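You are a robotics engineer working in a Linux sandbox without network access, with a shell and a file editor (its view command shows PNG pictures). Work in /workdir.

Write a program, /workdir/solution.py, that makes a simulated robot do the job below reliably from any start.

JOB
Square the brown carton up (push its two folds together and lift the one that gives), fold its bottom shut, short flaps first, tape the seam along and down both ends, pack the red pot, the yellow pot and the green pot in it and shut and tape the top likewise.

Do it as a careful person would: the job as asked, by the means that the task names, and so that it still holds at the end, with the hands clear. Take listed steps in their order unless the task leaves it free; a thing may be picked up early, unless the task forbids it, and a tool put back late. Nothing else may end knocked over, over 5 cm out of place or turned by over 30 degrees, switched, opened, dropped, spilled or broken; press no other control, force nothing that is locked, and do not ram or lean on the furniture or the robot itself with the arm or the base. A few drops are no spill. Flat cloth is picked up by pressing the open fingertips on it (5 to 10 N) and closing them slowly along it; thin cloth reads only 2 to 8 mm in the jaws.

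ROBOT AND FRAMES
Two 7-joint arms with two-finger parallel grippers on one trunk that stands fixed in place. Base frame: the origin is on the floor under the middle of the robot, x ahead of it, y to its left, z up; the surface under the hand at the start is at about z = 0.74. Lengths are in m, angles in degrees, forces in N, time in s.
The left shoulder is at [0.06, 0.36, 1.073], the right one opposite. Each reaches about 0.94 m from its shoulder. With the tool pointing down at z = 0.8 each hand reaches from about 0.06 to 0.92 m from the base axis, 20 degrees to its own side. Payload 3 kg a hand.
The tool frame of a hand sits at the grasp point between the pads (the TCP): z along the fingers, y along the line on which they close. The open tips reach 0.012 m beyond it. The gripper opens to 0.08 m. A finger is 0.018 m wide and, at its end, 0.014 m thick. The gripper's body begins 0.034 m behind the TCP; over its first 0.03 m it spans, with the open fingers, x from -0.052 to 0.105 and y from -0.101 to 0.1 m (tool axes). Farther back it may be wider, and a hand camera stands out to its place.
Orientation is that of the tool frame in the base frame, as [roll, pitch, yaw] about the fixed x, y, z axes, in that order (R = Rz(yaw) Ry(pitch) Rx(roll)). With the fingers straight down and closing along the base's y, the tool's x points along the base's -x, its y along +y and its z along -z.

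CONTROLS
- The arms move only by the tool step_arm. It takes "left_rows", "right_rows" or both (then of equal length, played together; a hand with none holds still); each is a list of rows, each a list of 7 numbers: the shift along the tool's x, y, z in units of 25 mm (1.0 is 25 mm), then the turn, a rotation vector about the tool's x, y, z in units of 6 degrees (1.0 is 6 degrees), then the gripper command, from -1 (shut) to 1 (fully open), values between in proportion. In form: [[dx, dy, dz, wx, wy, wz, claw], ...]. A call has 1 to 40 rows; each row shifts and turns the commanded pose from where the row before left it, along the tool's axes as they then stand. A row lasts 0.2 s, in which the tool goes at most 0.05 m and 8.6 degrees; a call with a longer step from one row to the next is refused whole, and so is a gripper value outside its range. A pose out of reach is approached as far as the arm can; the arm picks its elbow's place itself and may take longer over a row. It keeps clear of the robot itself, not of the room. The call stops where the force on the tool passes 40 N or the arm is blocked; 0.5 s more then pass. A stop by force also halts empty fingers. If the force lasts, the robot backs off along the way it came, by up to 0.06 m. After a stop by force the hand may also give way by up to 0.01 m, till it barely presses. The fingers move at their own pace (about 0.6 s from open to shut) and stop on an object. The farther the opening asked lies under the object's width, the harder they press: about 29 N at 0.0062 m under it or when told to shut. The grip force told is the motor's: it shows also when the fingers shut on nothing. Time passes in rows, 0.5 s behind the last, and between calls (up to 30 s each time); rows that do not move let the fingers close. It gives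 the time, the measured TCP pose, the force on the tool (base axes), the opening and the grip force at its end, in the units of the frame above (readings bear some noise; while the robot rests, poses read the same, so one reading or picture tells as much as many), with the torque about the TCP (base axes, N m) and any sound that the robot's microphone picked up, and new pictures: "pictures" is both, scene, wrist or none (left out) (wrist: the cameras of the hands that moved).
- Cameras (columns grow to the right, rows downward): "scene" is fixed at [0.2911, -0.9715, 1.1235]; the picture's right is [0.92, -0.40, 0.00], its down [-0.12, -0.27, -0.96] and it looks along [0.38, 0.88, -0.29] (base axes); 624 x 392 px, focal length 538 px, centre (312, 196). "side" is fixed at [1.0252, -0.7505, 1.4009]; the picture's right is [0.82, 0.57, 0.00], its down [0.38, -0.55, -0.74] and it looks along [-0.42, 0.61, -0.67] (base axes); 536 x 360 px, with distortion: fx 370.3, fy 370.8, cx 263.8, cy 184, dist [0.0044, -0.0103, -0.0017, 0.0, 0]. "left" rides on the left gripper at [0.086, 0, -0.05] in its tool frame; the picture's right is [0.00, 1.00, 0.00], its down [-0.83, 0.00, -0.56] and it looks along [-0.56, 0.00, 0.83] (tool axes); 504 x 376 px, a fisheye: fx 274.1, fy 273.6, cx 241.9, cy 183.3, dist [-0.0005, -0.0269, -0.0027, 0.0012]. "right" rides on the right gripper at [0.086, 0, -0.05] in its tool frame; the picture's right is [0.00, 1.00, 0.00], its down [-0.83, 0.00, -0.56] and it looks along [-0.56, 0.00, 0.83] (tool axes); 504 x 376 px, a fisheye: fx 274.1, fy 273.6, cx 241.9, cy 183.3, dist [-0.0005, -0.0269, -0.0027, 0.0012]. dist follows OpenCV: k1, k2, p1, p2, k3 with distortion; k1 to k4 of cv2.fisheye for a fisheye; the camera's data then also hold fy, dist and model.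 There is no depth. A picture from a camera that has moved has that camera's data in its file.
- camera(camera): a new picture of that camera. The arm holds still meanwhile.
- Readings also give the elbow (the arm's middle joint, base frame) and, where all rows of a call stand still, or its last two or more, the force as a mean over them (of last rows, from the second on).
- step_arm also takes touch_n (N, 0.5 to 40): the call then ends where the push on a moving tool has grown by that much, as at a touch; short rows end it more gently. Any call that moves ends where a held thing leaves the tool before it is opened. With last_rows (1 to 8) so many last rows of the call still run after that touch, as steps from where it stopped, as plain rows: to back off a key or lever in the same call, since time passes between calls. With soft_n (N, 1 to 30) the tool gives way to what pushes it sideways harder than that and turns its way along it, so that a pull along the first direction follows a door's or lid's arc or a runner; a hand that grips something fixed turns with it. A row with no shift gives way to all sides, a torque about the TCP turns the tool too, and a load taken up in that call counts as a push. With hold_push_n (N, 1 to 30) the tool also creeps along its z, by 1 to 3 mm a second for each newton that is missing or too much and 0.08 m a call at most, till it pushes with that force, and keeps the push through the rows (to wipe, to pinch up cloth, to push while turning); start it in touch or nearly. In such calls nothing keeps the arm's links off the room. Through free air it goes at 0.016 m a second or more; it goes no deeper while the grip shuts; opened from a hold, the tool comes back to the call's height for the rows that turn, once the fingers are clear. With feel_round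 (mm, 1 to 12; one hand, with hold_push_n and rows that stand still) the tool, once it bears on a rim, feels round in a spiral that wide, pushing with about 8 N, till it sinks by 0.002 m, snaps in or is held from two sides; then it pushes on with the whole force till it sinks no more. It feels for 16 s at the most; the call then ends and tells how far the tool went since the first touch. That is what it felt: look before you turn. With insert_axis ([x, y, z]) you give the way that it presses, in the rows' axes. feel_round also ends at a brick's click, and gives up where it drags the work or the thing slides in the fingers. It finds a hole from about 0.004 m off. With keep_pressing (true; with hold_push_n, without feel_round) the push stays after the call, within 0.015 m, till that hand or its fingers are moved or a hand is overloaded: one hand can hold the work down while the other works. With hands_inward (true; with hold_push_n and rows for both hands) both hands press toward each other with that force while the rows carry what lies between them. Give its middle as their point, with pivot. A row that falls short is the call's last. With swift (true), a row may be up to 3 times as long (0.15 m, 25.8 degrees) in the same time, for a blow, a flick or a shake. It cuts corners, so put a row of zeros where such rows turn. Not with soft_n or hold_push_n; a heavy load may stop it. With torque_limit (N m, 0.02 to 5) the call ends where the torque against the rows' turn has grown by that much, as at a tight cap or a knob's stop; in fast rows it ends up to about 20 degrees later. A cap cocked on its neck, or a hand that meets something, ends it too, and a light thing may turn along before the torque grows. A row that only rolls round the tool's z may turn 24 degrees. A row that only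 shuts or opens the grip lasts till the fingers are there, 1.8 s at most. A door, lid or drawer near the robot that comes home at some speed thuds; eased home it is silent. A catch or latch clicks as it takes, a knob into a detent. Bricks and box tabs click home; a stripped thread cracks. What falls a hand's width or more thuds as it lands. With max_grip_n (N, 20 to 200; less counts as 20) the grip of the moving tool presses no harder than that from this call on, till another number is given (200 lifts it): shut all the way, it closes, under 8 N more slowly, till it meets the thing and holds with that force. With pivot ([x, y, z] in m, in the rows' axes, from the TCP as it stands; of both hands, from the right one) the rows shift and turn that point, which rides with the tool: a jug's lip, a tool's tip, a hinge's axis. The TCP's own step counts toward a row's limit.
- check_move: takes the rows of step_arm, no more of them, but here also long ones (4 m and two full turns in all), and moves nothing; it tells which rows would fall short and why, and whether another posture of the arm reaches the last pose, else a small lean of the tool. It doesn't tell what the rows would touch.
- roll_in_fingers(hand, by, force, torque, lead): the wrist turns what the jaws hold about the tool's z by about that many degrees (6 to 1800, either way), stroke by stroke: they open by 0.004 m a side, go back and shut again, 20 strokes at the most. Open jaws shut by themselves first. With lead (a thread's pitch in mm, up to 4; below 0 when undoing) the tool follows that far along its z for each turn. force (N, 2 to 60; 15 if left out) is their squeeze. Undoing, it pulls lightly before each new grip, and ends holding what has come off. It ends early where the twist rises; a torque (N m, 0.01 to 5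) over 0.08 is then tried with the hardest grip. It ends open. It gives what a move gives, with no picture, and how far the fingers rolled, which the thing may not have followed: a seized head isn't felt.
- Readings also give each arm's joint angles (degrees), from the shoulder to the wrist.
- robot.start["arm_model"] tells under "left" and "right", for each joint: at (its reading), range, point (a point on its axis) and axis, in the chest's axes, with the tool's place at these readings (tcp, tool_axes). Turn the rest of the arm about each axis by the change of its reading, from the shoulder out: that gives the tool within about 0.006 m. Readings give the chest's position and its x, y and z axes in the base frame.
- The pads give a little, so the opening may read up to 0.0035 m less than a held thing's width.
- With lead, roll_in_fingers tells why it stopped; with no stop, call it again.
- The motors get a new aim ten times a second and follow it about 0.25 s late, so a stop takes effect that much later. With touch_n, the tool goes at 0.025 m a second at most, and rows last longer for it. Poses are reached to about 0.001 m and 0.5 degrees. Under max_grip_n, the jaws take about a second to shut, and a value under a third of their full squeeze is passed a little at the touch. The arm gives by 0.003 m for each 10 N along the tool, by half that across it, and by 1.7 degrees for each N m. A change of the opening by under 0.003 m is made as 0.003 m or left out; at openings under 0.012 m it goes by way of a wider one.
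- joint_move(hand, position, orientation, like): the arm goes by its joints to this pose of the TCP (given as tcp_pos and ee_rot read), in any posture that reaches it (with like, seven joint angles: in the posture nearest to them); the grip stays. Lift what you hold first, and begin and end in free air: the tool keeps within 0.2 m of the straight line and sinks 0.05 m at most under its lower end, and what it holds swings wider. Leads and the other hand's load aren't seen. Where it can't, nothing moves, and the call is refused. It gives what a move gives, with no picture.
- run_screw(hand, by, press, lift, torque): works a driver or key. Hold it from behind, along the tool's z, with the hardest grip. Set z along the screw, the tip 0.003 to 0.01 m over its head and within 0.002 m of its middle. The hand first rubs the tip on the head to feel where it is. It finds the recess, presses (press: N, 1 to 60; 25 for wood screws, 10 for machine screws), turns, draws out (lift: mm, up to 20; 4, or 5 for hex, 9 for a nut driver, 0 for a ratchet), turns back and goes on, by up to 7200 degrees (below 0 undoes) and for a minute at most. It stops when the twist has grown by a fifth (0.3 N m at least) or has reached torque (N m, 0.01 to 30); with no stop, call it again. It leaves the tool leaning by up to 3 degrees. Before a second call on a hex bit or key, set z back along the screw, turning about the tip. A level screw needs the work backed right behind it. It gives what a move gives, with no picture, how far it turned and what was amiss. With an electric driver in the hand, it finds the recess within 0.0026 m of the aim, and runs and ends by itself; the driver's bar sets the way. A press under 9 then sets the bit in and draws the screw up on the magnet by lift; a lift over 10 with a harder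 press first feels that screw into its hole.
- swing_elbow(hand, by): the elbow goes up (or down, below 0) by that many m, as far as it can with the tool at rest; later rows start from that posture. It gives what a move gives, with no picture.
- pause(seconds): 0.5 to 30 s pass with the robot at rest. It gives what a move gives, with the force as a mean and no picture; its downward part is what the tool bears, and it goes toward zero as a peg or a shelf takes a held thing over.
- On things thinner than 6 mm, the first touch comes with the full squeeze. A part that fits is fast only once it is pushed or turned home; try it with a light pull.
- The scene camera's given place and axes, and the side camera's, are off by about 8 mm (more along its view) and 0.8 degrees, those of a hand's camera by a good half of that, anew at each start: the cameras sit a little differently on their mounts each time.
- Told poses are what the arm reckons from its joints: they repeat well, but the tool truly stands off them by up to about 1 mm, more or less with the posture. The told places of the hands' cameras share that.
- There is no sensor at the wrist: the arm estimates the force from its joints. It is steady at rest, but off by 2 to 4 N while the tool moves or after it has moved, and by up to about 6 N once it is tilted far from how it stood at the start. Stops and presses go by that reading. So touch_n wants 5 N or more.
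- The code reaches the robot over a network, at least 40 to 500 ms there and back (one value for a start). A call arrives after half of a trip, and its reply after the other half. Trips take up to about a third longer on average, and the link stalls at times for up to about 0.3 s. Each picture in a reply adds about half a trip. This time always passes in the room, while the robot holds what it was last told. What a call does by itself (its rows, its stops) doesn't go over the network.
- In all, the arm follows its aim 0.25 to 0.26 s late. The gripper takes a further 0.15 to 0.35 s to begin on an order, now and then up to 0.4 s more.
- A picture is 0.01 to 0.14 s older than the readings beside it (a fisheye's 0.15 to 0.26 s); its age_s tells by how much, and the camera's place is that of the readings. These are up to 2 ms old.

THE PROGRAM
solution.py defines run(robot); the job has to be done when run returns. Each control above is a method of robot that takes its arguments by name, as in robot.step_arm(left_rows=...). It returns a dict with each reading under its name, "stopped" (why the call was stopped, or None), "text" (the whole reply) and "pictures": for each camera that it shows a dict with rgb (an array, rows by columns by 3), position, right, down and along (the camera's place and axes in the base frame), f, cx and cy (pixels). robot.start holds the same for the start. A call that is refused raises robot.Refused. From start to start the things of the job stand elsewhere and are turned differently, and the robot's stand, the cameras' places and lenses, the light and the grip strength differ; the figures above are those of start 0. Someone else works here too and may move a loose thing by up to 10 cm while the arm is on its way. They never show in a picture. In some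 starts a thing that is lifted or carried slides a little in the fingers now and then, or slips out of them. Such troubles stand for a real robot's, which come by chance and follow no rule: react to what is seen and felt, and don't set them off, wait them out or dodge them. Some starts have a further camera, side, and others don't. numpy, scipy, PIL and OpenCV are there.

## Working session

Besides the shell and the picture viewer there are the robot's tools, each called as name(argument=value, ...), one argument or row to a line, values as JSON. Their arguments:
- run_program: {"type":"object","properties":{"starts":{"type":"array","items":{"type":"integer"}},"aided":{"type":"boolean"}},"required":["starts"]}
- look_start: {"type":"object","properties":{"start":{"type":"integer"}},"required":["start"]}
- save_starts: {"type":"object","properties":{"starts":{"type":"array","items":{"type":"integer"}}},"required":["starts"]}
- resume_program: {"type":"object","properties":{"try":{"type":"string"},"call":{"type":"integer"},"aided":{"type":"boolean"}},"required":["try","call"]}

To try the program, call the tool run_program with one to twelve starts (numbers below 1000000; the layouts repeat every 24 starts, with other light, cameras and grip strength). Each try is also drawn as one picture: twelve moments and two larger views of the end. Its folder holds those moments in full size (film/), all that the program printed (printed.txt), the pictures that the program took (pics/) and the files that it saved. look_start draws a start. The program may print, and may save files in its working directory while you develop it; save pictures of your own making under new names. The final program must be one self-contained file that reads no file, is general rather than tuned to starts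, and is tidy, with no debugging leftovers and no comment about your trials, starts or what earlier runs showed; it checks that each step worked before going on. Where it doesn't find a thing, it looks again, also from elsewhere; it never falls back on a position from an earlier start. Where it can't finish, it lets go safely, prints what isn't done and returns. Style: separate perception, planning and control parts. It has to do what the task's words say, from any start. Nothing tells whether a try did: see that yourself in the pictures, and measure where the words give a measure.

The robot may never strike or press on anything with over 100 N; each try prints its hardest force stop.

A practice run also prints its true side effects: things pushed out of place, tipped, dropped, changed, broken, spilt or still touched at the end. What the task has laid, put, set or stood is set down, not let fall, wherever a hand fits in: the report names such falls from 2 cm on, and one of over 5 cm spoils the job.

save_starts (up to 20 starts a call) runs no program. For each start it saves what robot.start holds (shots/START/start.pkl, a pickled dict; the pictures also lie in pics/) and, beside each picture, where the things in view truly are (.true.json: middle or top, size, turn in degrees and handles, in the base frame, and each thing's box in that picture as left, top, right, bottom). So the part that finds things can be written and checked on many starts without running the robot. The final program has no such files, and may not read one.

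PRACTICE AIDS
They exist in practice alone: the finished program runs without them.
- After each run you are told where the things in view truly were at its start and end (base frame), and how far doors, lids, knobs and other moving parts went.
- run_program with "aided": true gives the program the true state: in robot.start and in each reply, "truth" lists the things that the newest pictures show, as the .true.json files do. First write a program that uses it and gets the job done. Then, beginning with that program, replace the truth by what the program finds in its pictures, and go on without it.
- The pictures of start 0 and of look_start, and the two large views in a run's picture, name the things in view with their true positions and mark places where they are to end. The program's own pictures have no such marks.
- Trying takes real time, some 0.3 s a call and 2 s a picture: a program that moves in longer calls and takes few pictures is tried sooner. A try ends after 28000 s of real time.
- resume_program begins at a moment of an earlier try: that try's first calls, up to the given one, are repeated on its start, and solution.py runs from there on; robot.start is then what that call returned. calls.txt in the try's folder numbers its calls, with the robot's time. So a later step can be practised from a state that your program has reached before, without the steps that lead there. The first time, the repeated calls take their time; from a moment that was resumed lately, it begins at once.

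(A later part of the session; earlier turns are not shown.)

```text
truly, parts that move: brown carton back bottom flap turns from 90 (shut) to 0 (open) degrees: 0 at the start, -3.3 to 90.4 on the way, 90 at the end; brown carton right bottom flap turns from 90 (shut) to 0 (open) degrees: -0 at the start, -0 to 157.7 on the way, 89.7 at the end; brown carton back wall turns from 90 (shut) to 0 (open) degrees: 178 at the start, 45 to 178 on the way, 90.7 at the end; brown carton front bottom flap turns from 90 (shut) to 0 (open) degrees: 0 at the start, -3.1 to 90.5 on the way, 90 at the end; brown carton left bottom flap turns from 90 (shut) to 0 (open) degrees: 0 at the start, 0 to 167.3 on the way, 89.7 at the end; brown carton left wall turns from 90 (shut) to 0 (open) degrees: 2 at the start, 2 to 135 on the way, 89.3 at the end; brown carton back top flap turns from 90 (shut) to 0 (open) degrees: 0 at the start, -103.8 to 90.4 on the way, 90.2 at the end; brown carton right top flap turns from 90 (shut) to 0 (open) degrees: -0 at the start, -0 to 162.6 on the way, 90.1 at the end
The green pot has moved.
done 500 calls

start 50: the program ran to its end; ended at 929 s after 474 calls; force stops 0; side effects: none; picture: runs/088_start50/film.png
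truly, at the start (base frame, m): brown carton middle [0.704, -0.125, 0.742], turned -111.0 degrees; red pot middle [0.609, 0.155, 0.76], turned -20.0 degrees; brown carton inside top [0.662, -0.109, 0.818], turned -111.0 degrees; yellow pot middle [0.739, 0.076, 0.76], turned 156.0 degrees; green pot middle [0.849, 0.164, 0.76], turned 80.0 degrees; brown carton back wall middle [0.65, -0.265, 0.751], turned to 178.0 degrees (shut 90.0, open 0.0); brown carton back bottom flap middle [0.567, -0.233, 0.751], turned to 0.0 degrees (shut 90.0, open 0.0); brown carton right wall middle [0.637, -0.298, 0.744], turned to 2.0 degrees (shut 90.0, open 0.0); brown carton right bottom flap middle [0.558, -0.267, 0.744], turned to -0.0 degrees (shut 90.0, open 0.0); brown carton back top flap middle [0.733, -0.297, 0.751], turned to 0.0 degrees (shut 90.0, open 0.0); brown carton front bottom flap middle [0.621, -0.093, 0.742], turned to 0.0 degrees (shut 90.0, open 0.0); brown carton right top flap middle [0.717, -0.328, 0.744], turned to -0.0 degrees (shut 90.0, open 0.0); brown carton left wall middle [0.717, -0.092, 0.748], turned to 2.0 degrees (shut 90.0, open 0.0); brown carton left bottom flap middle [0.637, -0.062, 0.748], turned to 0.0 degrees (shut 90.0, open 0.0); brown carton front top flap middle [0.787, -0.157, 0.742], turned to 0.0 degrees (shut 90.0, open 0.0); brown carton left top flap middle [0.796, -0.123, 0.748], turned to 0.0 degrees (shut 90.0, open 0.0)
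truly, at the end (base frame, m): brown carton middle [0.623, 0.035, 0.792], turned -15.0 degrees; red pot middle [0.599, 0.008, 0.765], turned 102.0 degrees; brown carton inside top [0.603, -0.04, 0.748], turned -15.0 degrees; yellow pot middle [0.576, -0.081, 0.766], turned 159.0 degrees; green pot middle [0.62, -0.044, 0.765], turned 51.0 degrees; brown carton left top flap middle [0.533, -0.021, 0.839], turned to 90.0 degrees (shut 90.0, open 0.0); brown carton front top flap middle [0.613, -0.002, 0.843], turned to 90.3 degrees (shut 90.0, open 0.0); brown carton back top flap middle [0.595, -0.078, 0.843], turned to 90.2 degrees (shut 90.0, open 0.0); brown carton left wall middle [0.496, -0.012, 0.792], turned to 89.2 degrees (shut 90.0, open 0.0); brown carton right top flap middle [0.675, -0.059, 0.839], turned to 90.0 degrees (shut 90.0, open 0.0); brown carton back wall middle [0.586, -0.115, 0.792], turned to 90.8 degrees (shut 90.0, open 0.0); brown carton left bottom flap middle [0.533, -0.021, 0.745], turned to 89.7 degrees (shut 90.0, open 0.0); brown carton right wall middle [0.712, -0.068, 0.792], turned to 89.2 degrees (shut 90.0, open 0.0); brown carton front bottom flap middle [0.613, -0.002, 0.742], turned to 90.0 degrees (shut 90.0, open 0.0); brown carton back bottom flap middle [0.595, -0.078, 0.742], turned to 90.0 degrees (shut 90.0, open 0.0)
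truly, parts that move: brown carton back wall turns from 90 (shut) to 0 (open) degrees: 178 at the start, 45 to 178 on the way, 90.8 at the end; brown carton back bottom flap turns from 90 (shut) to 0 (open) degrees: 0 at the start, -4.8 to 90.3 on the way, 90 at the end; brown carton right wall turns from 90 (shut) to 0 (open) degrees: 2 at the start, 2 to 135 on the way, 89.2 at the end; brown carton right bottom flap turns from 90 (shut) to 0 (open) degrees: -0 at the start, -0 to 164.4 on the way, 89.7 at the end; brown carton back top flap turns from 90 (shut) to 0 (open) degrees: 0 at the start, -102.8 to 90.4 on the way, 90.2 at the end; brown carton front bottom flap turns from 90 (shut) to 0 (open) degrees: 0 at the start, -4.5 to 90.4 on the way, 90 at the end; brown carton right top flap turns from 90 (shut) to 0 (open) degrees: -0 at the start, -0 to 160.4 on the way, 90 at the end; brown carton left wall turns from 90 (shut) to 0 (open) degrees: 2 at the start, 2 to 135 on the way, 89.2 at the end
done 472 calls

start 53: the program ran to its end; ended at 869 s after 503 calls; force stops 0; side effects: none; picture: runs/088_start53/film.png
truly, at the start (base frame, m): brown carton middle [0.694, -0.186, 0.742], turned -78.0 degrees; red pot middle [0.627, -0.023, 0.76], turned 4.0 degrees; brown carton inside top [0.65, -0.195, 0.818], turned -78.0 degrees; yellow pot middle [0.669, 0.147, 0.76], turned 179.0 degrees; green pot middle [0.793, 0.038, 0.76], turned -145.0 degrees; brown carton back bottom flap middle [0.638, -0.351, 0.751], turned to 0.0 degrees (shut 90.0, open 0.0); brown carton back wall middle [0.725, -0.333, 0.751], turned to 178.0 degrees (shut 90.0, open 0.0); brown carton front bottom flap middle [0.607, -0.204, 0.742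], turned to 0.0 degrees (shut 90.0, open 0.0); brown carton right bottom flap middle [0.649, -0.385, 0.744], turned to -0.0 degrees (shut 90.0, open 0.0); brown carton left bottom flap middle [0.603, -0.169, 0.748], turned to 0.0 degrees (shut 90.0, open 0.0); brown carton right wall middle [0.732, -0.367, 0.744], turned to 2.0 degrees (shut 90.0, open 0.0); brown carton left wall middle [0.686, -0.152, 0.748], turned to 2.0 degrees (shut 90.0, open 0.0); brown carton back top flap middle [0.812, -0.314, 0.751], turned to 0.0 degrees (shut 90.0, open 0.0); brown carton front top flap middle [0.781, -0.168, 0.742], turned to 0.0 degrees (shut 90.0, open 0.0); brown carton right top flap middle [0.815, -0.35, 0.744], turned to -0.0 degrees (shut 90.0, open 0.0); brown carton left top flap middle [0.77, -0.134, 0.748], turned to 0.0 degrees (shut 90.0, open 0.0)
truly, at the end (base frame, m): brown carton middle [0.638, 0.03, 0.792], turned -17.0 degrees; red pot middle [0.611, 0.007, 0.766], turned 96.0 degrees; brown carton inside top [0.616, -0.044, 0.748], turned -17.0 degrees; yellow pot middle [0.587, -0.084, 0.765], turned 179.0 degrees; green pot middle [0.63, -0.047, 0.765], turned -138.0 degrees; brown carton left top flap middle [0.546, -0.023, 0.839], turned to 90.0 degrees (shut 90.0, open 0.0); brown carton front top flap middle [0.627, -0.007, 0.843], turned to 90.3 degrees (shut 90.0, open 0.0); brown carton back top flap middle [0.605, -0.081, 0.843], turned to 90.2 degrees (shut 90.0, open 0.0); brown carton left wall middle [0.509, -0.012, 0.792], turned to 89.9 degrees (shut 90.0, open 0.0); brown carton back wall middle [0.594, -0.117, 0.792], turned to 90.1 degrees (shut 90.0, open 0.0); brown carton right top flap middle [0.687, -0.065, 0.839], turned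 to 90.0 degrees (shut 90.0, open 0.0); brown carton left bottom flap middle [0.546, -0.023, 0.745], turned to 89.7 degrees (shut 90.0, open 0.0); brown carton right wall middle [0.723, -0.076, 0.792], turned to 89.9 degrees (shut 90.0, open 0.0); brown carton front bottom flap middle [0.627, -0.007, 0.742], turned to 90.0 degrees (shut 90.0, open 0.0); brown carton back bottom flap middle [0.605, -0.081, 0.742], turned to 90.0 degrees (shut 90.0, open 0.0)
truly, parts that move: brown carton back bottom flap turns from 90 (shut) to 0 (open) degrees: 0 at the start, -3.7 to 90.4 on the way, 90 at the end; brown carton back wall turns from 90 (shut) to 0 (open) degrees: 178 at the start, 45 to 178 on the way, 90.1 at the end; brown carton front bottom flap turns from 90 (shut) to 0 (open) degrees: 0 at the start, -3.7 to 90.4 on the way, 90 at the end; brown carton right bottom flap turns from 90 (shut) to 0 (open) degrees: -0 at the start, -0 to 160.9 on the way, 89.7 at the end; brown carton left bottom flap turns from 90 (shut) to 0 (open) degrees: 0 at the start, 0 to 162.3 on the way, 89.7 at the end; brown carton right wall turns from 90 (shut) to 0 (open) degrees: 2 at the start, 2 to 135 on the way, 89.9 at the end; brown carton left wall turns from 90 (shut) to 0 (open) degrees: 2 at the start, 2 to 135 on the way, 89.9 at the end; brown carton back top flap turns from 90 (shut) to 0 (open) degrees: 0 at the start, -103.7 to 90.4 on the way, 90.2 at the end
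A move was cut short: stopped in row 6 (left hand): the held thing left the tool; the comm
done 499 calls

start 57: the program ran to its end; ended at 915 s after 487 calls; force stops 0; side effects: none; picture: runs/088_start57/film.png
truly, at the start (base frame, m): brown carton middle [0.682, -0.174, 0.742], turned -109.0 degrees; red pot middle [0.842, 0.047, 0.76], turned -14.0 degrees; brown carton inside top [0.64, -0.159, 0.818], turned -109.0 degrees; yellow pot middle [0.655, 0.185, 0.76], turned -139.0 degrees; green pot middle [0.82, -0.036, 0.76], turned -100.0 degrees; brown carton back bottom flap middle [0.548, -0.286, 0.751], turned to 0.0 degrees (shut 90.0, open 0.0); brown carton right bottom flap middle [0.54, -0.32, 0.744], turned to -0.0 degrees (shut 90.0, open 0.0); brown carton back wall middle [0.632, -0.315, 0.751], turned to 178.0 degrees (shut 90.0, open 0.0); brown carton right wall middle [0.62, -0.348, 0.744], turned to 2.0 degrees (shut 90.0, open 0.0); brown carton front bottom flap middle [0.598, -0.144, 0.742], turned to 0.0 degrees (shut 90.0, open 0.0); brown carton left bottom flap middle [0.613, -0.112, 0.748], turned to 0.0 degrees (shut 90.0, open 0.0); brown carton back top flap middle [0.716, -0.345, 0.751], turned to 0.0 degrees (shut 90.0, open 0.0); brown carton right top flap middle [0.701, -0.376, 0.744], turned to -0.0 degrees (shut 90.0, open 0.0); brown carton left wall middle [0.694, -0.141, 0.748], turned to 2.0 degrees (shut 90.0, open 0.0); brown carton front top flap middle [0.766, -0.203, 0.742], turned to 0.0 degrees (shut 90.0, open 0.0); brown carton left top flap middle [0.774, -0.169, 0.748], turned to 0.0 degrees (shut 90.0, open 0.0)
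truly, at the end (base frame, m): brown carton middle [0.641, 0.036, 0.792], turned -16.0 degrees; red pot middle [0.616, 0.012, 0.765], turned 33.0 degrees; brown carton inside top [0.619, -0.038, 0.748], turned -16.0 degrees; yellow pot middle [0.591, -0.078, 0.765], turned -135.0 degrees; green pot middle [0.636, -0.04, 0.765], turned -98.0 degrees; brown carton left top flap middle [0.549, -0.017, 0.839], turned to 90.0 degrees (shut 90.0, open 0.0); brown carton front top flap middle [0.63, -0.001, 0.843], turned to 90.3 degrees (shut 90.0, open 0.0); brown carton back top flap middle [0.61, -0.076, 0.843], turned to 90.2 degrees (shut 90.0, open 0.0); brown carton left wall middle [0.513, -0.007, 0.792], turned to 89.3 degrees (shut 90.0, open 0.0); brown carton back wall middle [0.599, -0.112, 0.792], turned to 90.7 degrees (shut 90.0, open 0.0); brown carton right top flap middle [0.691, -0.059, 0.839], turned to 90.0 degrees (shut 90.0, open 0.0); brown carton left bottom flap middle [0.549, -0.017, 0.745], turned to 89.7 degrees (shut 90.0, open 0.0); brown carton front bottom flap middle [0.63, -0.001, 0.742], turned to 90.0 degrees (shut 90.0, open 0.0); brown carton right wall middle [0.728, -0.07, 0.792], turned to 89.3 degrees (shut 90.0, open 0.0); brown carton back bottom flap middle [0.61, -0.076, 0.742], turned to 90.0 degrees (shut 90.0, open 0.0)
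truly, parts that move: brown carton back bottom flap turns from 90 (shut) to 0 (open) degrees: 0 at the start, -4.4 to 90.4 on the way, 90 at the end; brown carton right bottom flap turns from 90 (shut) to 0 (open) degrees: -0 at the start, -0 to 165 on the way, 89.7 at the end; brown carton back wall turns from 90 (shut) to 0 (open) degrees: 178 at the start, 45 to 178 on the way, 90.7 at the end; brown carton right wall turns from 90 (shut) to 0 (open) degrees: 2 at the start, 2 to 135 on the way, 89.3 at the end; brown carton front bottom flap turns from 90 (shut) to 0 (open) degrees: 0 at the start, -4 to 90.4 on the way, 90 at the end; brown carton left bottom flap turns from 90 (shut) to 0 (open) degrees: 0 at the start, 0 to 161 on the way, 89.7 at the end; brown carton back top flap turns from 90 (shut) to 0 (open) degrees: 0 at the start, -102.5 to 90.3 on the way, 90.2 at the end; brown carton right top flap turns from 90 (shut) to 0 (open) degrees: -0 at the start, -0.1 to 159.1 on the way, 90 at the end
done 487 calls

start 58: the program ran to its end; ended at 781 s after 476 calls; force stops 0; side effects: none; picture: runs/088_start58/film.png
truly, at the start (base frame, m): brown carton middle [0.665, -0.204, 0.742], turned -112.0 degrees; red pot middle [0.725, 0.012, 0.76], turned 104.0 degrees; brown carton inside top [0.623, -0.187, 0.818], turned -112.0 degrees; yellow pot middle [0.682, 0.204, 0.76], turned -68.0 degrees; green pot middle [0.811, 0.093, 0.76], turned -1.0 degrees; brown carton left wall middle [0.678, -0.171, 0.748], turned to 2.0 degrees (shut 90.0, open 0.0); brown carton back wall middle [0.608, -0.343, 0.751], turned to 178.0 degrees (shut 90.0, open 0.0); brown carton front bottom flap middle [0.582, -0.17, 0.742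], turned to 0.0 degrees (shut 90.0, open 0.0); brown carton left bottom flap middle [0.599, -0.139, 0.748], turned to 0.0 degrees (shut 90.0, open 0.0); brown carton back bottom flap middle [0.526, -0.309, 0.751], turned to 0.0 degrees (shut 90.0, open 0.0); brown carton front top flap middle [0.747, -0.238, 0.742], turned to 0.0 degrees (shut 90.0, open 0.0); brown carton left top flap middle [0.756, -0.204, 0.748], turned to 0.0 degrees (shut 90.0, open 0.0); brown carton back top flap middle [0.69, -0.376, 0.751], turned to 0.0 degrees (shut 90.0, open 0.0); brown carton right wall middle [0.594, -0.375, 0.744], turned to 2.0 degrees (shut 90.0, open 0.0); brown carton right bottom flap middle [0.516, -0.343, 0.744], turned to -0.0 degrees (shut 90.0, open 0.0); brown carton right top flap middle [0.673, -0.407, 0.744], turned to -0.0 degrees (shut 90.0, open 0.0)
truly, at the end (base frame, m): brown carton middle [0.58, 0.026, 0.792], turned -16.0 degrees; red pot middle [0.555, 0.003, 0.766], turned 135.0 degrees; brown carton inside top [0.559, -0.047, 0.748], turned -16.0 degrees; yellow pot middle [0.53, -0.088, 0.766], turned -67.0 degrees; green pot middle [0.573, -0.05, 0.765], turned -26.0 degrees; brown carton left top flap middle [0.489, -0.027, 0.839], turned to 90.0 degrees (shut 90.0, open 0.0); brown carton front top flap middle [0.57, -0.01, 0.843], turned to 90.3 degrees (shut 90.0, open 0.0); brown carton back top flap middle [0.55, -0.085, 0.843], turned to 90.1 degrees (shut 90.0, open 0.0); brown carton left wall middle [0.452, -0.017, 0.792], turned to 89.5 degrees (shut 90.0, open 0.0); brown carton right top flap middle [0.63, -0.068, 0.839], turned to 90.0 degrees (shut 90.0, open 0.0); brown carton back wall middle [0.539, -0.122, 0.792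], turned to 90.5 degrees (shut 90.0, open 0.0); brown carton left bottom flap middle [0.489, -0.027, 0.745], turned to 89.7 degrees (shut 90.0, open 0.0); brown carton right wall middle [0.667, -0.079, 0.792], turned to 89.5 degrees (shut 90.0, open 0.0); brown carton front bottom flap middle [0.57, -0.01, 0.742], turned to 90.0 degrees (shut 90.0, open 0.0); brown carton back bottom flap middle [0.55, -0.085, 0.742], turned to 90.0 degrees (shut 90.0, open 0.0)
truly, parts that move: brown carton left wall turns from 90 (shut) to 0 (open) degrees: 2 at the start, 2 to 135 on the way, 89.5 at the end; brown carton back wall turns from 90 (shut) to 0 (open) degrees: 178 at the start, 45 to 178 on the way, 90.5 at the end; brown carton front bottom flap turns from 90 (shut) to 0 (open) degrees: 0 at the start, -5 to 90.5 on the way, 90 at the end; brown carton left bottom flap turns from 90 (shut) to 0 (open) degrees: 0 at the start, 0 to 160.9 on the way, 89.7 at the end; brown carton back bottom flap turns from 90 (shut) to 0 (open) degrees: 0 at the start, -4.9 to 90.4 on the way, 90 at the end; brown carton front top flap turns from 90 (shut) to 0 (open) degrees: 0 at the start, -102.3 to 90.3 on the way, 90.3 at the end; brown carton left top flap turns from 90 (shut) to 0 (open) degrees: 0 at the start, 0 to 163.3 on the way, 90 at the end; brown carton back top flap turns from 90 (shut) to 0 (open) degrees: 0 at the start, -103.3 to 90.3 on the way, 90.1 at the end
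done 476 calls

start 61: the program ran to its end; ended at 759 s after 458 calls; force stops 0; side effects: none; picture: runs/088_start61/film.png
truly, at the start (base frame, m): brown carton middle [0.734, -0.079, 0.742], turned -115.0 degrees; red pot middle [0.549, 0.048, 0.76], turned -158.0 degrees; brown carton inside top [0.694, -0.06, 0.818], turned -115.0 degrees; yellow pot middle [0.747, 0.135, 0.76], turned 179.0 degrees; green pot middle [0.846, 0.142, 0.76], turned 21.0 degrees; brown carton back bottom flap middle [0.59, -0.177, 0.751], turned to 0.0 degrees (shut 90.0, open 0.0); brown carton right bottom flap middle [0.579, -0.21, 0.744], turned to -0.0 degrees (shut 90.0, open 0.0); brown carton back wall middle [0.671, -0.214, 0.751], turned to 178.0 degrees (shut 90.0, open 0.0); brown carton right wall middle [0.656, -0.246, 0.744], turned to 2.0 degrees (shut 90.0, open 0.0); brown carton back top flap middle [0.751, -0.252, 0.751], turned to 0.0 degrees (shut 90.0, open 0.0); brown carton right top flap middle [0.733, -0.282, 0.744], turned to -0.0 degrees (shut 90.0, open 0.0); brown carton front bottom flap middle [0.653, -0.041, 0.742], turned to 0.0 degrees (shut 90.0, open 0.0); brown carton left bottom flap middle [0.672, -0.011, 0.748], turned to 0.0 degrees (shut 90.0, open 0.0); brown carton left wall middle [0.749, -0.047, 0.748], turned to 2.0 degrees (shut 90.0, open 0.0); brown carton front top flap middle [0.814, -0.116, 0.742], turned to 0.0 degrees (shut 90.0, open 0.0); red tape gun middle [0.693, -0.438, 0.769], turned 8.0 degrees
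truly, at the end (base frame, m): brown carton middle [0.634, 0.029, 0.792], turned -16.0 degrees; red pot middle [0.608, 0.005, 0.766], turned -156.0 degrees; brown carton inside top [0.612, -0.045, 0.748], turned -16.0 degrees; yellow pot middle [0.582, -0.084, 0.766], turned -180.0 degrees; green pot middle [0.626, -0.048, 0.765], turned -7.0 degrees; brown carton left top flap middle [0.542, -0.024, 0.839], turned to 90.0 degrees (shut 90.0, open 0.0); brown carton front top flap middle [0.623, -0.008, 0.843], turned to 90.3 degrees (shut 90.0, open 0.0); brown carton back top flap middle [0.602, -0.082, 0.843], turned to 90.2 degrees (shut 90.0, open 0.0); brown carton left wall middle [0.505, -0.014, 0.792], turned to 89.8 degrees (shut 90.0, open 0.0); brown carton back wall middle [0.591, -0.119, 0.792], turned to 90.2 degrees (shut 90.0, open 0.0); brown carton right top flap middle [0.683, -0.066, 0.839], turned to 90.0 degrees (shut 90.0, open 0.0); brown carton left bottom flap middle [0.542, -0.024, 0.745], turned to 89.7 degrees (shut 90.0, open 0.0); brown carton right wall middle [0.72, -0.076, 0.792], turned to 89.8 degrees (shut 90.0, open 0.0); brown carton front bottom flap middle [0.623, -0.008, 0.742], turned to 90.0 degrees (shut 90.0, open 0.0); brown carton back bottom flap middle [0.602, -0.082, 0.742], turned to 90.0 degrees (shut 90.0, open 0.0)
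truly, parts that move: brown carton back bottom flap turns from 90 (shut) to 0 (open) degrees: 0 at the start, -4.3 to 90.5 on the way, 90 at the end; brown carton right bottom flap turns from 90 (shut) to 0 (open) degrees: -0 at the start, -0 to 164.4 on the way, 89.7 at the end; brown carton back wall turns from 90 (shut) to 0 (open) degrees: 178 at the start, 45 to 178 on the way, 90.2 at the end; brown carton right wall turns from 90 (shut) to 0 (open) degrees: 2 at the start, 2 to 135 on the way, 89.8 at the end; brown carton back top flap turns from 90 (shut) to 0 (open) degrees: 0 at the start, -102.8 to 90.3 on the way, 90.2 at the end; brown carton right top flap turns from 90 (shut) to 0 (open) degrees: -0 at the start, -0 to 161 on the way, 90 at the end; brown carton front bottom flap turns from 90 (shut) to 0 (open) degrees: 0 at the start, -4.3 to 90.5 on the way, 90 at the end; brown carton left bottom flap turns from 90 (shut) to 0 (open) degrees: 0 at the start, 0 to 159.8 on the way, 89.7 at the end
done 458 calls

start 64: the program ran to its end; ended at 431 s after 287 calls; force stops 0; side effects: none; picture: runs/088_start64/film.png
truly, at the start (base frame, m): brown carton middle [0.623, -0.221, 0.742], turned -85.0 degrees; red pot middle [0.622, -0.002, 0.76], turned 8.0 degrees; brown carton inside top [0.579, -0.225, 0.818], turned -85.0 degrees; yellow pot middle [0.816, -0.126, 0.76], turned 76.0 degrees; green pot middle [0.858, -0.017, 0.76], turned -109.0 degrees; brown carton back bottom flap middle [0.548, -0.378, 0.751], turned to 0.0 degrees (shut 90.0, open 0.0); brown carton right bottom flap middle [0.555, -0.413, 0.744], turned to -0.0 degrees (shut 90.0, open 0.0); brown carton back wall middle [0.636, -0.37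, 0.751], turned to 178.0 degrees (shut 90.0, open 0.0); brown carton front bottom flap middle [0.535, -0.229, 0.742], turned to 0.0 degrees (shut 90.0, open 0.0); brown carton right wall middle [0.639, -0.406, 0.744], turned to 2.0 degrees (shut 90.0, open 0.0); brown carton left bottom flap middle [0.535, -0.193, 0.748], turned to 0.0 degrees (shut 90.0, open 0.0); brown carton left wall middle [0.62, -0.186, 0.748], turned to 2.0 degrees (shut 90.0, open 0.0); brown carton back top flap middle [0.725, -0.363, 0.751], turned to 0.0 degrees (shut 90.0, open 0.0); brown carton right top flap middle [0.724, -0.398, 0.744], turned to -0.0 degrees (shut 90.0, open 0.0); brown carton front top flap middle [0.712, -0.213, 0.742], turned to 0.0 degrees (shut 90.0, open 0.0); brown carton left top flap middle [0.705, -0.179, 0.748], turned to 0.0 degrees (shut 90.0, open 0.0)
truly, at the end (base frame, m): brown carton middle [0.641, -0.034, 0.866], turned 161.0 degrees; red pot middle [0.588, 0.156, 0.76], turned 7.0 degrees; brown carton inside top [0.616, -0.107, 0.911], turned 161.0 degrees; yellow pot middle [0.765, 0.11, 0.76], turned 121.0 degrees; green pot middle [0.869, 0.066, 0.76], turned -64.0 degrees; brown carton back bottom flap middle [0.599, -0.15, 0.94], turned to 53.3 degrees (shut 90.0, open 0.0); brown carton front bottom flap middle [0.631, -0.063, 0.94], turned to 53.2 degrees (shut 90.0, open 0.0); brown carton right bottom flap middle [0.545, -0.083, 0.915], turned to 87.8 degrees (shut 90.0, open 0.0); brown carton right wall middle [0.509, -0.071, 0.866], turned to 89.1 degrees (shut 90.0, open 0.0); brown carton back wall middle [0.589, -0.179, 0.866], turned to 90.9 degrees (shut 90.0, open 0.0); brown carton left bottom flap middle [0.685, -0.13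, 0.915], turned to 87.8 degrees (shut 90.0, open 0.0); brown carton left wall middle [0.721, -0.143, 0.866], turned to 89.1 degrees (shut 90.0, open 0.0); brown carton right top flap middle [0.509, -0.07, 0.782], turned to -0.0 degrees (shut 90.0, open 0.0); brown carton back top flap middle [0.59, -0.178, 0.778], turned to 1.2 degrees (shut 90.0, open 0.0); brown carton front top flap middle [0.641, -0.035, 0.778], turned to 1.3 degrees (shut 90.0, open 0.0); brown carton left top flap middle [0.721, -0.143, 0.782], turned to 0.0 degrees (shut 90.0, open 0.0)
truly, parts that move: brown carton back bottom flap turns from 90 (shut) to 0 (open) degrees: 0 at the start, -3.7 to 90.3 on the way, 53.3 at the end; brown carton right bottom flap turns from 90 (shut) to 0 (open) degrees: -0 at the start, -0 to 166.2 on the way, 87.8 at the end; brown carton back wall turns from 90 (shut) to 0 (open) degrees: 178 at the start, 45 to 178 on the way, 90.9 at the end; brown carton front bottom flap turns from 90 (shut) to 0 (open) degrees: 0 at the start, -4.2 to 90.3 on the way, 53.2 at the end; brown carton right wall turns from 90 (shut) to 0 (open) degrees: 2 at the start, 2 to 135 on the way, 89.1 at the end; brown carton left bottom flap turns from 90 (shut) to 0 (open) degrees: 0 at the start, 0 to 158.3 on the way, 87.8 at the end; brown carton left wall turns from 90 (shut) to 0 (open) degrees: 2 at the start, 2 to 135 on the way, 89.1 at the end; brown carton back top flap turns from 90 (shut) to 0 (open) degrees: 0 at the start, -0.2 to 1.4 on the way, 1.2 at the end
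A move was cut short: stopped (right hand): the held thing left the tool; the commanded po
The tape gun is not to be seen.
The tape gun is not to be seen.
The tape gun is not to be seen.
The tape gun is not to be seen.
FAILED 7 tape the bottom

start 70: the program ran to its end; ended at 797 s after 456 calls; force stops 0; side effects: none; picture: runs/088_start70/film.png
truly, at the start (base frame, m): brown carton middle [0.662, -0.113, 0.742], turned -107.0 degrees; red pot middle [0.629, 0.099, 0.76], turned 138.0 degrees; brown carton inside top [0.619, -0.1, 0.818], turned -107.0 degrees; yellow pot middle [0.727, 0.096, 0.76], turned 30.0 degrees; green pot middle [0.594, 0.21, 0.76], turned -144.0 degrees; brown carton back wall middle [0.617, -0.256, 0.751], turned to 178.0 degrees (shut 90.0, open 0.0); brown carton back top flap middle [0.702, -0.282, 0.751], turned to 0.0 degrees (shut 90.0, open 0.0); brown carton back bottom flap middle [0.533, -0.23, 0.751], turned to 0.0 degrees (shut 90.0, open 0.0); brown carton right wall middle [0.607, -0.29, 0.744], turned to 2.0 degrees (shut 90.0, open 0.0); brown carton left wall middle [0.672, -0.079, 0.748], turned to 2.0 degrees (shut 90.0, open 0.0); brown carton right top flap middle [0.688, -0.315, 0.744], turned to -0.0 degrees (shut 90.0, open 0.0); brown carton front top flap middle [0.747, -0.139, 0.742], turned to 0.0 degrees (shut 90.0, open 0.0); brown carton right bottom flap middle [0.526, -0.264, 0.744], turned to -0.0 degrees (shut 90.0, open 0.0); brown carton front bottom flap middle [0.577, -0.087, 0.742], turned to 0.0 degrees (shut 90.0, open 0.0); brown carton left top flap middle [0.753, -0.104, 0.748], turned to 0.0 degrees (shut 90.0, open 0.0); brown carton left bottom flap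 middle [0.591, -0.054, 0.748], turned to 0.0 degrees (shut 90.0, open 0.0)
truly, at the end (base frame, m): brown carton middle [0.617, 0.023, 0.792], turned -16.0 degrees; red pot middle [0.593, -0.003, 0.765], turned 140.0 degrees; brown carton inside top [0.596, -0.051, 0.748], turned -16.0 degrees; yellow pot middle [0.569, -0.091, 0.765], turned 32.0 degrees; green pot middle [0.613, -0.056, 0.765], turned -142.0 degrees; brown carton left top flap middle [0.526, -0.031, 0.839], turned to 90.0 degrees (shut 90.0, open 0.0); brown carton back top flap middle [0.587, -0.088, 0.843], turned to 90.2 degrees (shut 90.0, open 0.0); brown carton front top flap middle [0.607, -0.013, 0.843], turned to 90.3 degrees (shut 90.0, open 0.0); brown carton left wall middle [0.489, -0.021, 0.792], turned to 89.3 degrees (shut 90.0, open 0.0); brown carton back wall middle [0.577, -0.125, 0.792], turned to 90.7 degrees (shut 90.0, open 0.0); brown carton right top flap middle [0.668, -0.071, 0.839], turned to 90.0 degrees (shut 90.0, open 0.0); brown carton left bottom flap middle [0.526, -0.031, 0.745], turned to 89.7 degrees (shut 90.0, open 0.0); brown carton right wall middle [0.705, -0.081, 0.792], turned to 89.3 degrees (shut 90.0, open 0.0); brown carton back bottom flap middle [0.587, -0.088, 0.742], turned to 90.0 degrees (shut 90.0, open 0.0); brown carton front bottom flap middle [0.607, -0.013, 0.742], turned to 90.0 degrees (shut 90.0, open 0.0)
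truly, parts that move: brown carton back wall turns from 90 (shut) to 0 (open) degrees: 178 at the start, 45 to 178 on the way, 90.7 at the end; brown carton back top flap turns from 90 (shut) to 0 (open) degrees: 0 at the start, -103 to 90.4 on the way, 90.2 at the end; brown carton back bottom flap turns from 90 (shut) to 0 (open) degrees: 0 at the start, -4.9 to 90.5 on the way, 90 at the end; brown carton right wall turns from 90 (shut) to 0 (open) degrees: 2 at the start, 2 to 135 on the way, 89.3 at the end; brown carton left wall turns from 90 (shut) to 0 (open) degrees: 2 at the start, 2 to 135 on the way, 89.3 at the end; brown carton right top flap turns from 90 (shut) to 0 (open) degrees: -0 at the start, -0.3 to 162.2 on the way, 90 at the end; brown carton front top flap turns from 90 (shut) to 0 (open) degrees: 0 at the start, -103.2 to 90.4 on the way, 90.3 at the end; brown carton right bottom flap turns from 90 (shut) to 0 (open) degrees: -0 at the start, -0 to 163.8 on the way, 89.7 at the end
done 456 calls

start 73: the program ran to its end; ended at 825 s after 477 calls; force stops 0; side effects: none; picture: runs/088_start73/film.png
truly, at the start (base frame, m): brown carton middle [0.736, -0.131, 0.742], turned -88.0 degrees; red pot middle [0.787, 0.044, 0.76], turned 31.0 degrees; brown carton inside top [0.692, -0.132, 0.818], turned -88.0 degrees; yellow pot middle [0.673, 0.036, 0.76], turned -179.0 degrees; green pot middle [0.786, 0.161, 0.76], turned 45.0 degrees; brown carton back bottom flap middle [0.654, -0.284, 0.751], turned to 0.0 degrees (shut 90.0, open 0.0); brown carton right bottom flap middle [0.659, -0.319, 0.744], turned to -0.0 degrees (shut 90.0, open 0.0); brown carton front bottom flap middle [0.647, -0.134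, 0.742], turned to 0.0 degrees (shut 90.0, open 0.0); brown carton left bottom flap middle [0.65, -0.099, 0.748], turned to 0.0 degrees (shut 90.0, open 0.0); brown carton back wall middle [0.742, -0.28, 0.751], turned to 178.0 degrees (shut 90.0, open 0.0); brown carton right wall middle [0.744, -0.316, 0.744], turned to 2.0 degrees (shut 90.0, open 0.0); brown carton left wall middle [0.735, -0.095, 0.748], turned to 2.0 degrees (shut 90.0, open 0.0); brown carton back top flap middle [0.831, -0.277, 0.751], turned to 0.0 degrees (shut 90.0, open 0.0); brown carton front top flap middle [0.825, -0.127, 0.742], turned to 0.0 degrees (shut 90.0, open 0.0); brown carton left top flap middle [0.82, -0.092, 0.748], turned to 0.0 degrees (shut 90.0, open 0.0)
truly, at the end (base frame, m): brown carton middle [0.67, 0.031, 0.792], turned -15.0 degrees; red pot middle [0.644, 0.005, 0.765], turned 33.0 degrees; brown carton inside top [0.65, -0.043, 0.748], turned -15.0 degrees; yellow pot middle [0.622, -0.084, 0.765], turned -147.0 degrees; green pot middle [0.666, -0.048, 0.765], turned 34.0 degrees; brown carton left top flap middle [0.579, -0.024, 0.839], turned to 90.0 degrees (shut 90.0, open 0.0); brown carton front top flap middle [0.66, -0.006, 0.843], turned to 90.3 degrees (shut 90.0, open 0.0); brown carton back top flap middle [0.641, -0.081, 0.843], turned to 90.1 degrees (shut 90.0, open 0.0); brown carton left wall middle [0.542, -0.014, 0.792], turned to 89.4 degrees (shut 90.0, open 0.0); brown carton right top flap middle [0.721, -0.063, 0.839], turned to 90.0 degrees (shut 90.0, open 0.0); brown carton back wall middle [0.631, -0.118, 0.792], turned to 90.6 degrees (shut 90.0, open 0.0); brown carton left bottom flap middle [0.579, -0.024, 0.745], turned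 to 89.7 degrees (shut 90.0, open 0.0); brown carton right wall middle [0.758, -0.073, 0.792], turned to 89.4 degrees (shut 90.0, open 0.0); brown carton front bottom flap middle [0.66, -0.006, 0.742], turned to 90.0 degrees (shut 90.0, open 0.0); brown carton back bottom flap middle [0.641, -0.081, 0.742], turned to 90.0 degrees (shut 90.0, open 0.0)
truly, parts that move: brown carton back bottom flap turns from 90 (shut) to 0 (open) degrees: 0 at the start, -4.1 to 90.3 on the way, 90 at the end; brown carton right bottom flap turns from 90 (shut) to 0 (open) degrees: -0 at the start, -0 to 164.9 on the way, 89.7 at the end; brown carton front bottom flap turns from 90 (shut) to 0 (open) degrees: 0 at the start, -3.9 to 90.3 on the way, 90 at the end; brown carton left bottom flap turns from 90 (shut) to 0 (open) degrees: 0 at the start, 0 to 160.1 on the way, 89.7 at the end; brown carton back wall turns from 90 (shut) to 0 (open) degrees: 178 at the start, 45 to 178 on the way, 90.6 at the end; brown carton right wall turns from 90 (shut) to 0 (open) degrees: 2 at the start, 2 to 135 on the way, 89.4 at the end; brown carton left wall turns from 90 (shut) to 0 (open) degrees: 2 at the start, 2 to 135 on the way, 89.4 at the end; brown carton back top flap turns from 90 (shut) to 0 (open) degrees: 0 at the start, -102.8 to 90.3 on the way, 90.1 at the end
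A move was cut short: stopped in row 6 (left hand): the held thing left the tool; the comm
done 477 calls

start 75: the program ran to its end; ended at 799 s after 472 calls; force stops 0; side effects: none; picture: runs/088_start75/film.png
truly, at the start (base frame, m): brown carton middle [0.595, -0.156, 0.742], turned -111.0 degrees; red pot middle [0.57, 0.049, 0.76], turned -54.0 degrees; brown carton inside top [0.553, -0.14, 0.818], turned -111.0 degrees; yellow pot middle [0.621, 0.172, 0.76], turned -141.0 degrees; green pot middle [0.475, 0.218, 0.76], turned -13.0 degrees; brown carton back wall middle [0.54, -0.295, 0.751], turned to 178.0 degrees (shut 90.0, open 0.0); brown carton back top flap middle [0.623, -0.328, 0.751], turned to 0.0 degrees (shut 90.0, open 0.0); brown carton front top flap middle [0.678, -0.188, 0.742], turned to 0.0 degrees (shut 90.0, open 0.0); brown carton right wall middle [0.528, -0.328, 0.744], turned to 2.0 degrees (shut 90.0, open 0.0); brown carton right top flap middle [0.607, -0.359, 0.744], turned to -0.0 degrees (shut 90.0, open 0.0); brown carton left wall middle [0.608, -0.123, 0.748], turned to 2.0 degrees (shut 90.0, open 0.0); brown carton left top flap middle [0.687, -0.154, 0.748], turned to 0.0 degrees (shut 90.0, open 0.0); brown carton back bottom flap middle [0.458, -0.263, 0.751], turned to 0.0 degrees (shut 90.0, open 0.0); brown carton front bottom flap middle [0.512, -0.124, 0.742], turned to 0.0 degrees (shut 90.0, open 0.0); brown carton right bottom flap middle [0.448, -0.297, 0.744], turned to -0.0 degrees (shut 90.0, open 0.0); brown carton left bottom flap middle [0.529, -0.092, 0.748], turned to 0.0 degrees (shut 90.0, open 0.0)
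truly, at the end (base frame, m): brown carton middle [0.582, 0.027, 0.792], turned -15.0 degrees; red pot middle [0.555, 0.004, 0.766], turned 67.0 degrees; brown carton inside top [0.562, -0.047, 0.748], turned -15.0 degrees; yellow pot middle [0.534, -0.088, 0.766], turned -133.0 degrees; green pot middle [0.577, -0.048, 0.765], turned -6.0 degrees; brown carton left top flap middle [0.492, -0.028, 0.839], turned to 90.1 degrees (shut 90.0, open 0.0); brown carton front top flap middle [0.572, -0.01, 0.843], turned to 90.3 degrees (shut 90.0, open 0.0); brown carton back top flap middle [0.554, -0.085, 0.843], turned to 90.2 degrees (shut 90.0, open 0.0); brown carton left wall middle [0.455, -0.019, 0.792], turned to 88.9 degrees (shut 90.0, open 0.0); brown carton back wall middle [0.544, -0.122, 0.792], turned to 91.1 degrees (shut 90.0, open 0.0); brown carton right top flap middle [0.634, -0.067, 0.839], turned to 90.1 degrees (shut 90.0, open 0.0); brown carton left bottom flap middle [0.492, -0.028, 0.745], turned to 89.7 degrees (shut 90.0, open 0.0); brown carton right wall middle [0.671, -0.076, 0.792], turned to 88.9 degrees (shut 90.0, open 0.0); brown carton front bottom flap middle [0.572, -0.01, 0.742], turned to 90.0 degrees (shut 90.0, open 0.0); brown carton back bottom flap middle [0.554, -0.085, 0.742], turned to 90.0 degrees (shut 90.0, open 0.0)
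truly, parts that move: brown carton back wall turns from 90 (shut) to 0 (open) degrees: 178 at the start, 45 to 178 on the way, 91.1 at the end; brown carton back top flap turns from 90 (shut) to 0 (open) degrees: 0 at the start, -103.6 to 90.4 on the way, 90.2 at the end; brown carton front top flap turns from 90 (shut) to 0 (open) degrees: 0 at the start, -102.5 to 90.4 on the way, 90.3 at the end; brown carton right wall turns from 90 (shut) to 0 (open) degrees: 2 at the start, 2 to 135 on the way, 88.9 at the end; brown carton right top flap turns from 90 (shut) to 0 (open) degrees: -0 at the start, -0 to 160.9 on the way, 90.1 at the end; brown carton left wall turns from 90 (shut) to 0 (open) degrees: 2 at the start, 2 to 135 on the way, 88.9 at the end; brown carton left top flap turns from 90 (shut) to 0 (open) degrees: 0 at the start, 0 to 162 on the way, 90.1 at the end; brown carton back bottom flap turns from 90 (shut) to 0 (open) degrees: 0 at the start, -4.4 to 90.3 on the way, 90 at the end
done 472 calls
```

```bash
cd /workdir; cp -r src src_088; python3 tools/summ.py 88 | grep -v "low score" | cut -c1-170; awk '/== 7 /,0' runs/088_start64/log.txt | cut -c1-260 | sed -n 6,34p
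```

```text
##### 088_start53
   12@354 #368 !! TROUBLE a move was cut short: stopped in row 6 (left hand): the held thing left the tool; the commanded pose is now the measured one
   15@424 #497 == done
##### 088_start60
   15@398 #469 == done
##### 088_start48
   12@353 #365 !! TROUBLE the green pot has moved
   15@424 #498 == done
##### 088_start61
   15@385 #456 == done
##### 088_start70
   15@381 #454 == done
##### 088_start65
   10@295 #306 !! TROUBLE a move was cut short: stopped in row 6 (left hand): the held thing left the tool; the commanded pose is now the measured one
   15@410 #483 == done
##### 088_start58
   8@274 #275 dq11
   15@401 #474 == done
##### 088_start50
   15@397 #470 == done
##### 088_start57
   15@415 #485 == done
##### 088_start64
   7@188 #213 !! TROUBLE a move was cut short: stopped (right hand): the held thing left the tool; the commanded pose is now the measured one
   7@188 #222 find_gun None
   7@188 #227 find_gun None
   7@188 #227 find_gun None
   7@188 #233 find_gun None
   7@188 #233 find_gun None
   7@188 #233 !! TROUBLE the tape gun is not to be seen
   7@188 #239 find_gun None
   7@188 #244 find_gun None
   7@188 #244 find_gun None
   7@188 #250 find_gun None
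   7@188 #250 find_gun None
   7@188 #250 !! TROUBLE the tape gun is not to be seen
   7@188 #256 find_gun None
   7@188 #261 find_gun None
   7@188 #261 find_gun None
   7@188 #267 find_gun None
   7@188 #267 find_gun None
   7@188 #267 !! TROUBLE the tape gun is not to be seen
   7@188 #273 find_gun None
   7@188 #278 find_gun None
   7@188 #278 find_gun None
   7@188 #284 find_gun None
   7@188 #284 find_gun None
   7@188 #284 !! TROUBLE the tape gun is not to be seen
   7@188 #284 FAILED 7 tape the bottom
##### 088_start75
   15@394 #470 == done
##### 088_start73
   12@333 #347 !! TROUBLE a move was cut short: stopped in row 6 (left hand): the held thing left the tool; the commanded pose is now the measured one
   15@404 #475 == done
 #205 cam r ov0.97    find_gun T(0.7179 -0.6366 16.2) | [[0.718, -0.638, 0.769]] 16.0
 #206 331s creep(plan["grip"]) r lag[0.5 -0.2 -0.4] F[0 2 1] o59.5   
 #207 cam r ov0.98 #208 334s grip(hand, 0) r lag[0.4 0.3 -0.7] F[-0 2 3] o21.8   G44
 INHAND red ta [-31.  17.   1.] tilt 0 #209 cam r    handle_width 189.0
 #210 336s ["lift"], 0.025) r lag[0.7 -0.6 -0.1] F[-2 1 -5] o21.8 roller[ 0.8 -1.   1.1]  
 INHAND red ta [-31.  17.   1.] tilt 0 #211 cam r    handle_width 187.0
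    tilt 45
  #211 FAIL joint_move the robot refused a move: it found no way there; nothing moved REFUSED right {'left': [35.0, 26.0, 9.0, 104.0, -5.0, 50.0, 27.0], 'right': [-15.0, 55.0, -7.0, 67.0, 7.0, 59.0, -39.0]} [-54.0, 47.0, 69.0, 100.0, 65.0, 47.0, 59.0] [0.769, 
  #213 FAIL joint_move a move was cut short: stopped (right hand): the held thing left the tool; the commanded pose is now the measured one REFUSED right {'left': [35.0, 26.0, 9.0, 103.0, -5.0, 50.0, 26.0], 'right': [-49.0, 46.0, 59.0, 96.0, 58.0, 48.0, 54.0]}
!! TROUBLE a move was cut short: stopped (right hand): the held thing left the tool; the commanded pose is now the measured one
 #214 343s grip(hand, pose.opening) l lag[-1.4 0.9 -3.8] F[1 -2 8] o80.0   G0
 #215 345s {hand: [back, shifted(back, np.clip(1.0 l lag[-1.3 -1.0 4.9] F[1 0 0] o80.0   
 #219 cam l #220 cam r ov0.98    find_carton B(0.6137 -0.1052 -19.3 90.2 0.0 57/88 92/92) | front [0.641, -0.034, 0.866] yaw 161.0 tilt 90 M [ 0.615  -0.1065  0.917 ] bb=53 fb=53 lb=88 rb=88 rw=89
 #221 cam l #222 cam r ov0.59    find_gun None | [[0.952, -0.17, 0.761]] -134.0
 #226 cam l #227 cam r ov0.57    find_gun None | [[0.952, -0.17, 0.761]] -134.0
 ov0.57    find_gun None | [[0.952, -0.17, 0.761]] -134.0
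 #233 cam r ov0.56    find_gun None | [[0.952, -0.17, 0.761]] -134.0
 ov0.56    find_gun None | [[0.952, -0.17, 0.761]] -134.0
!! TROUBLE the tape gun is not to be seen
 #236 cam l #237 cam r ov1.00    find_carton B(0.6144 -0.1059 -19.1 89.2 0.0 54/55 92/92) | front [0.641, -0.034, 0.866] yaw 161.0 tilt 90 M [ 0.615  -0.1065  0.917 ] bb=53 fb=53 lb=88 rb=88 rw=89
 #238 cam l #239 cam r ov0.60    find_gun None | [[0.952, -0.17, 0.761]] -134.0
 #243 cam l #244 cam r ov0.58    find_gun None | [[0.952, -0.17, 0.761]] -134.0
 ov0.58    find_gun None | [[0.952, -0.17, 0.761]] -134.0
 #250 cam r ov0.56    find_gun None | [[0.952, -0.17, 0.761]] -134.0
 ov0.56    find_gun None | [[0.952, -0.17, 0.761]] -134.0
!! TROUBLE the tape gun is not to be seen
 #253 cam l #254 cam r ov1.00    find_carton B(0.6143 -0.1059 -19.1 89.2 0.0 53/52 92/92) | front [0.641, -0.034, 0.866] yaw 161.0 tilt 90 M [ 0.615  -0.1065  0.917 ] bb=53 fb=53 lb=88 rb=88 rw=89
 #255 cam l #256 cam r ov0.62    find_gun None | [[0.952, -0.17, 0.761]] -134.0
 #260 cam l #261 cam r ov0.58    find_gun None | [[0.952, -0.17, 0.761]] -134.0
```

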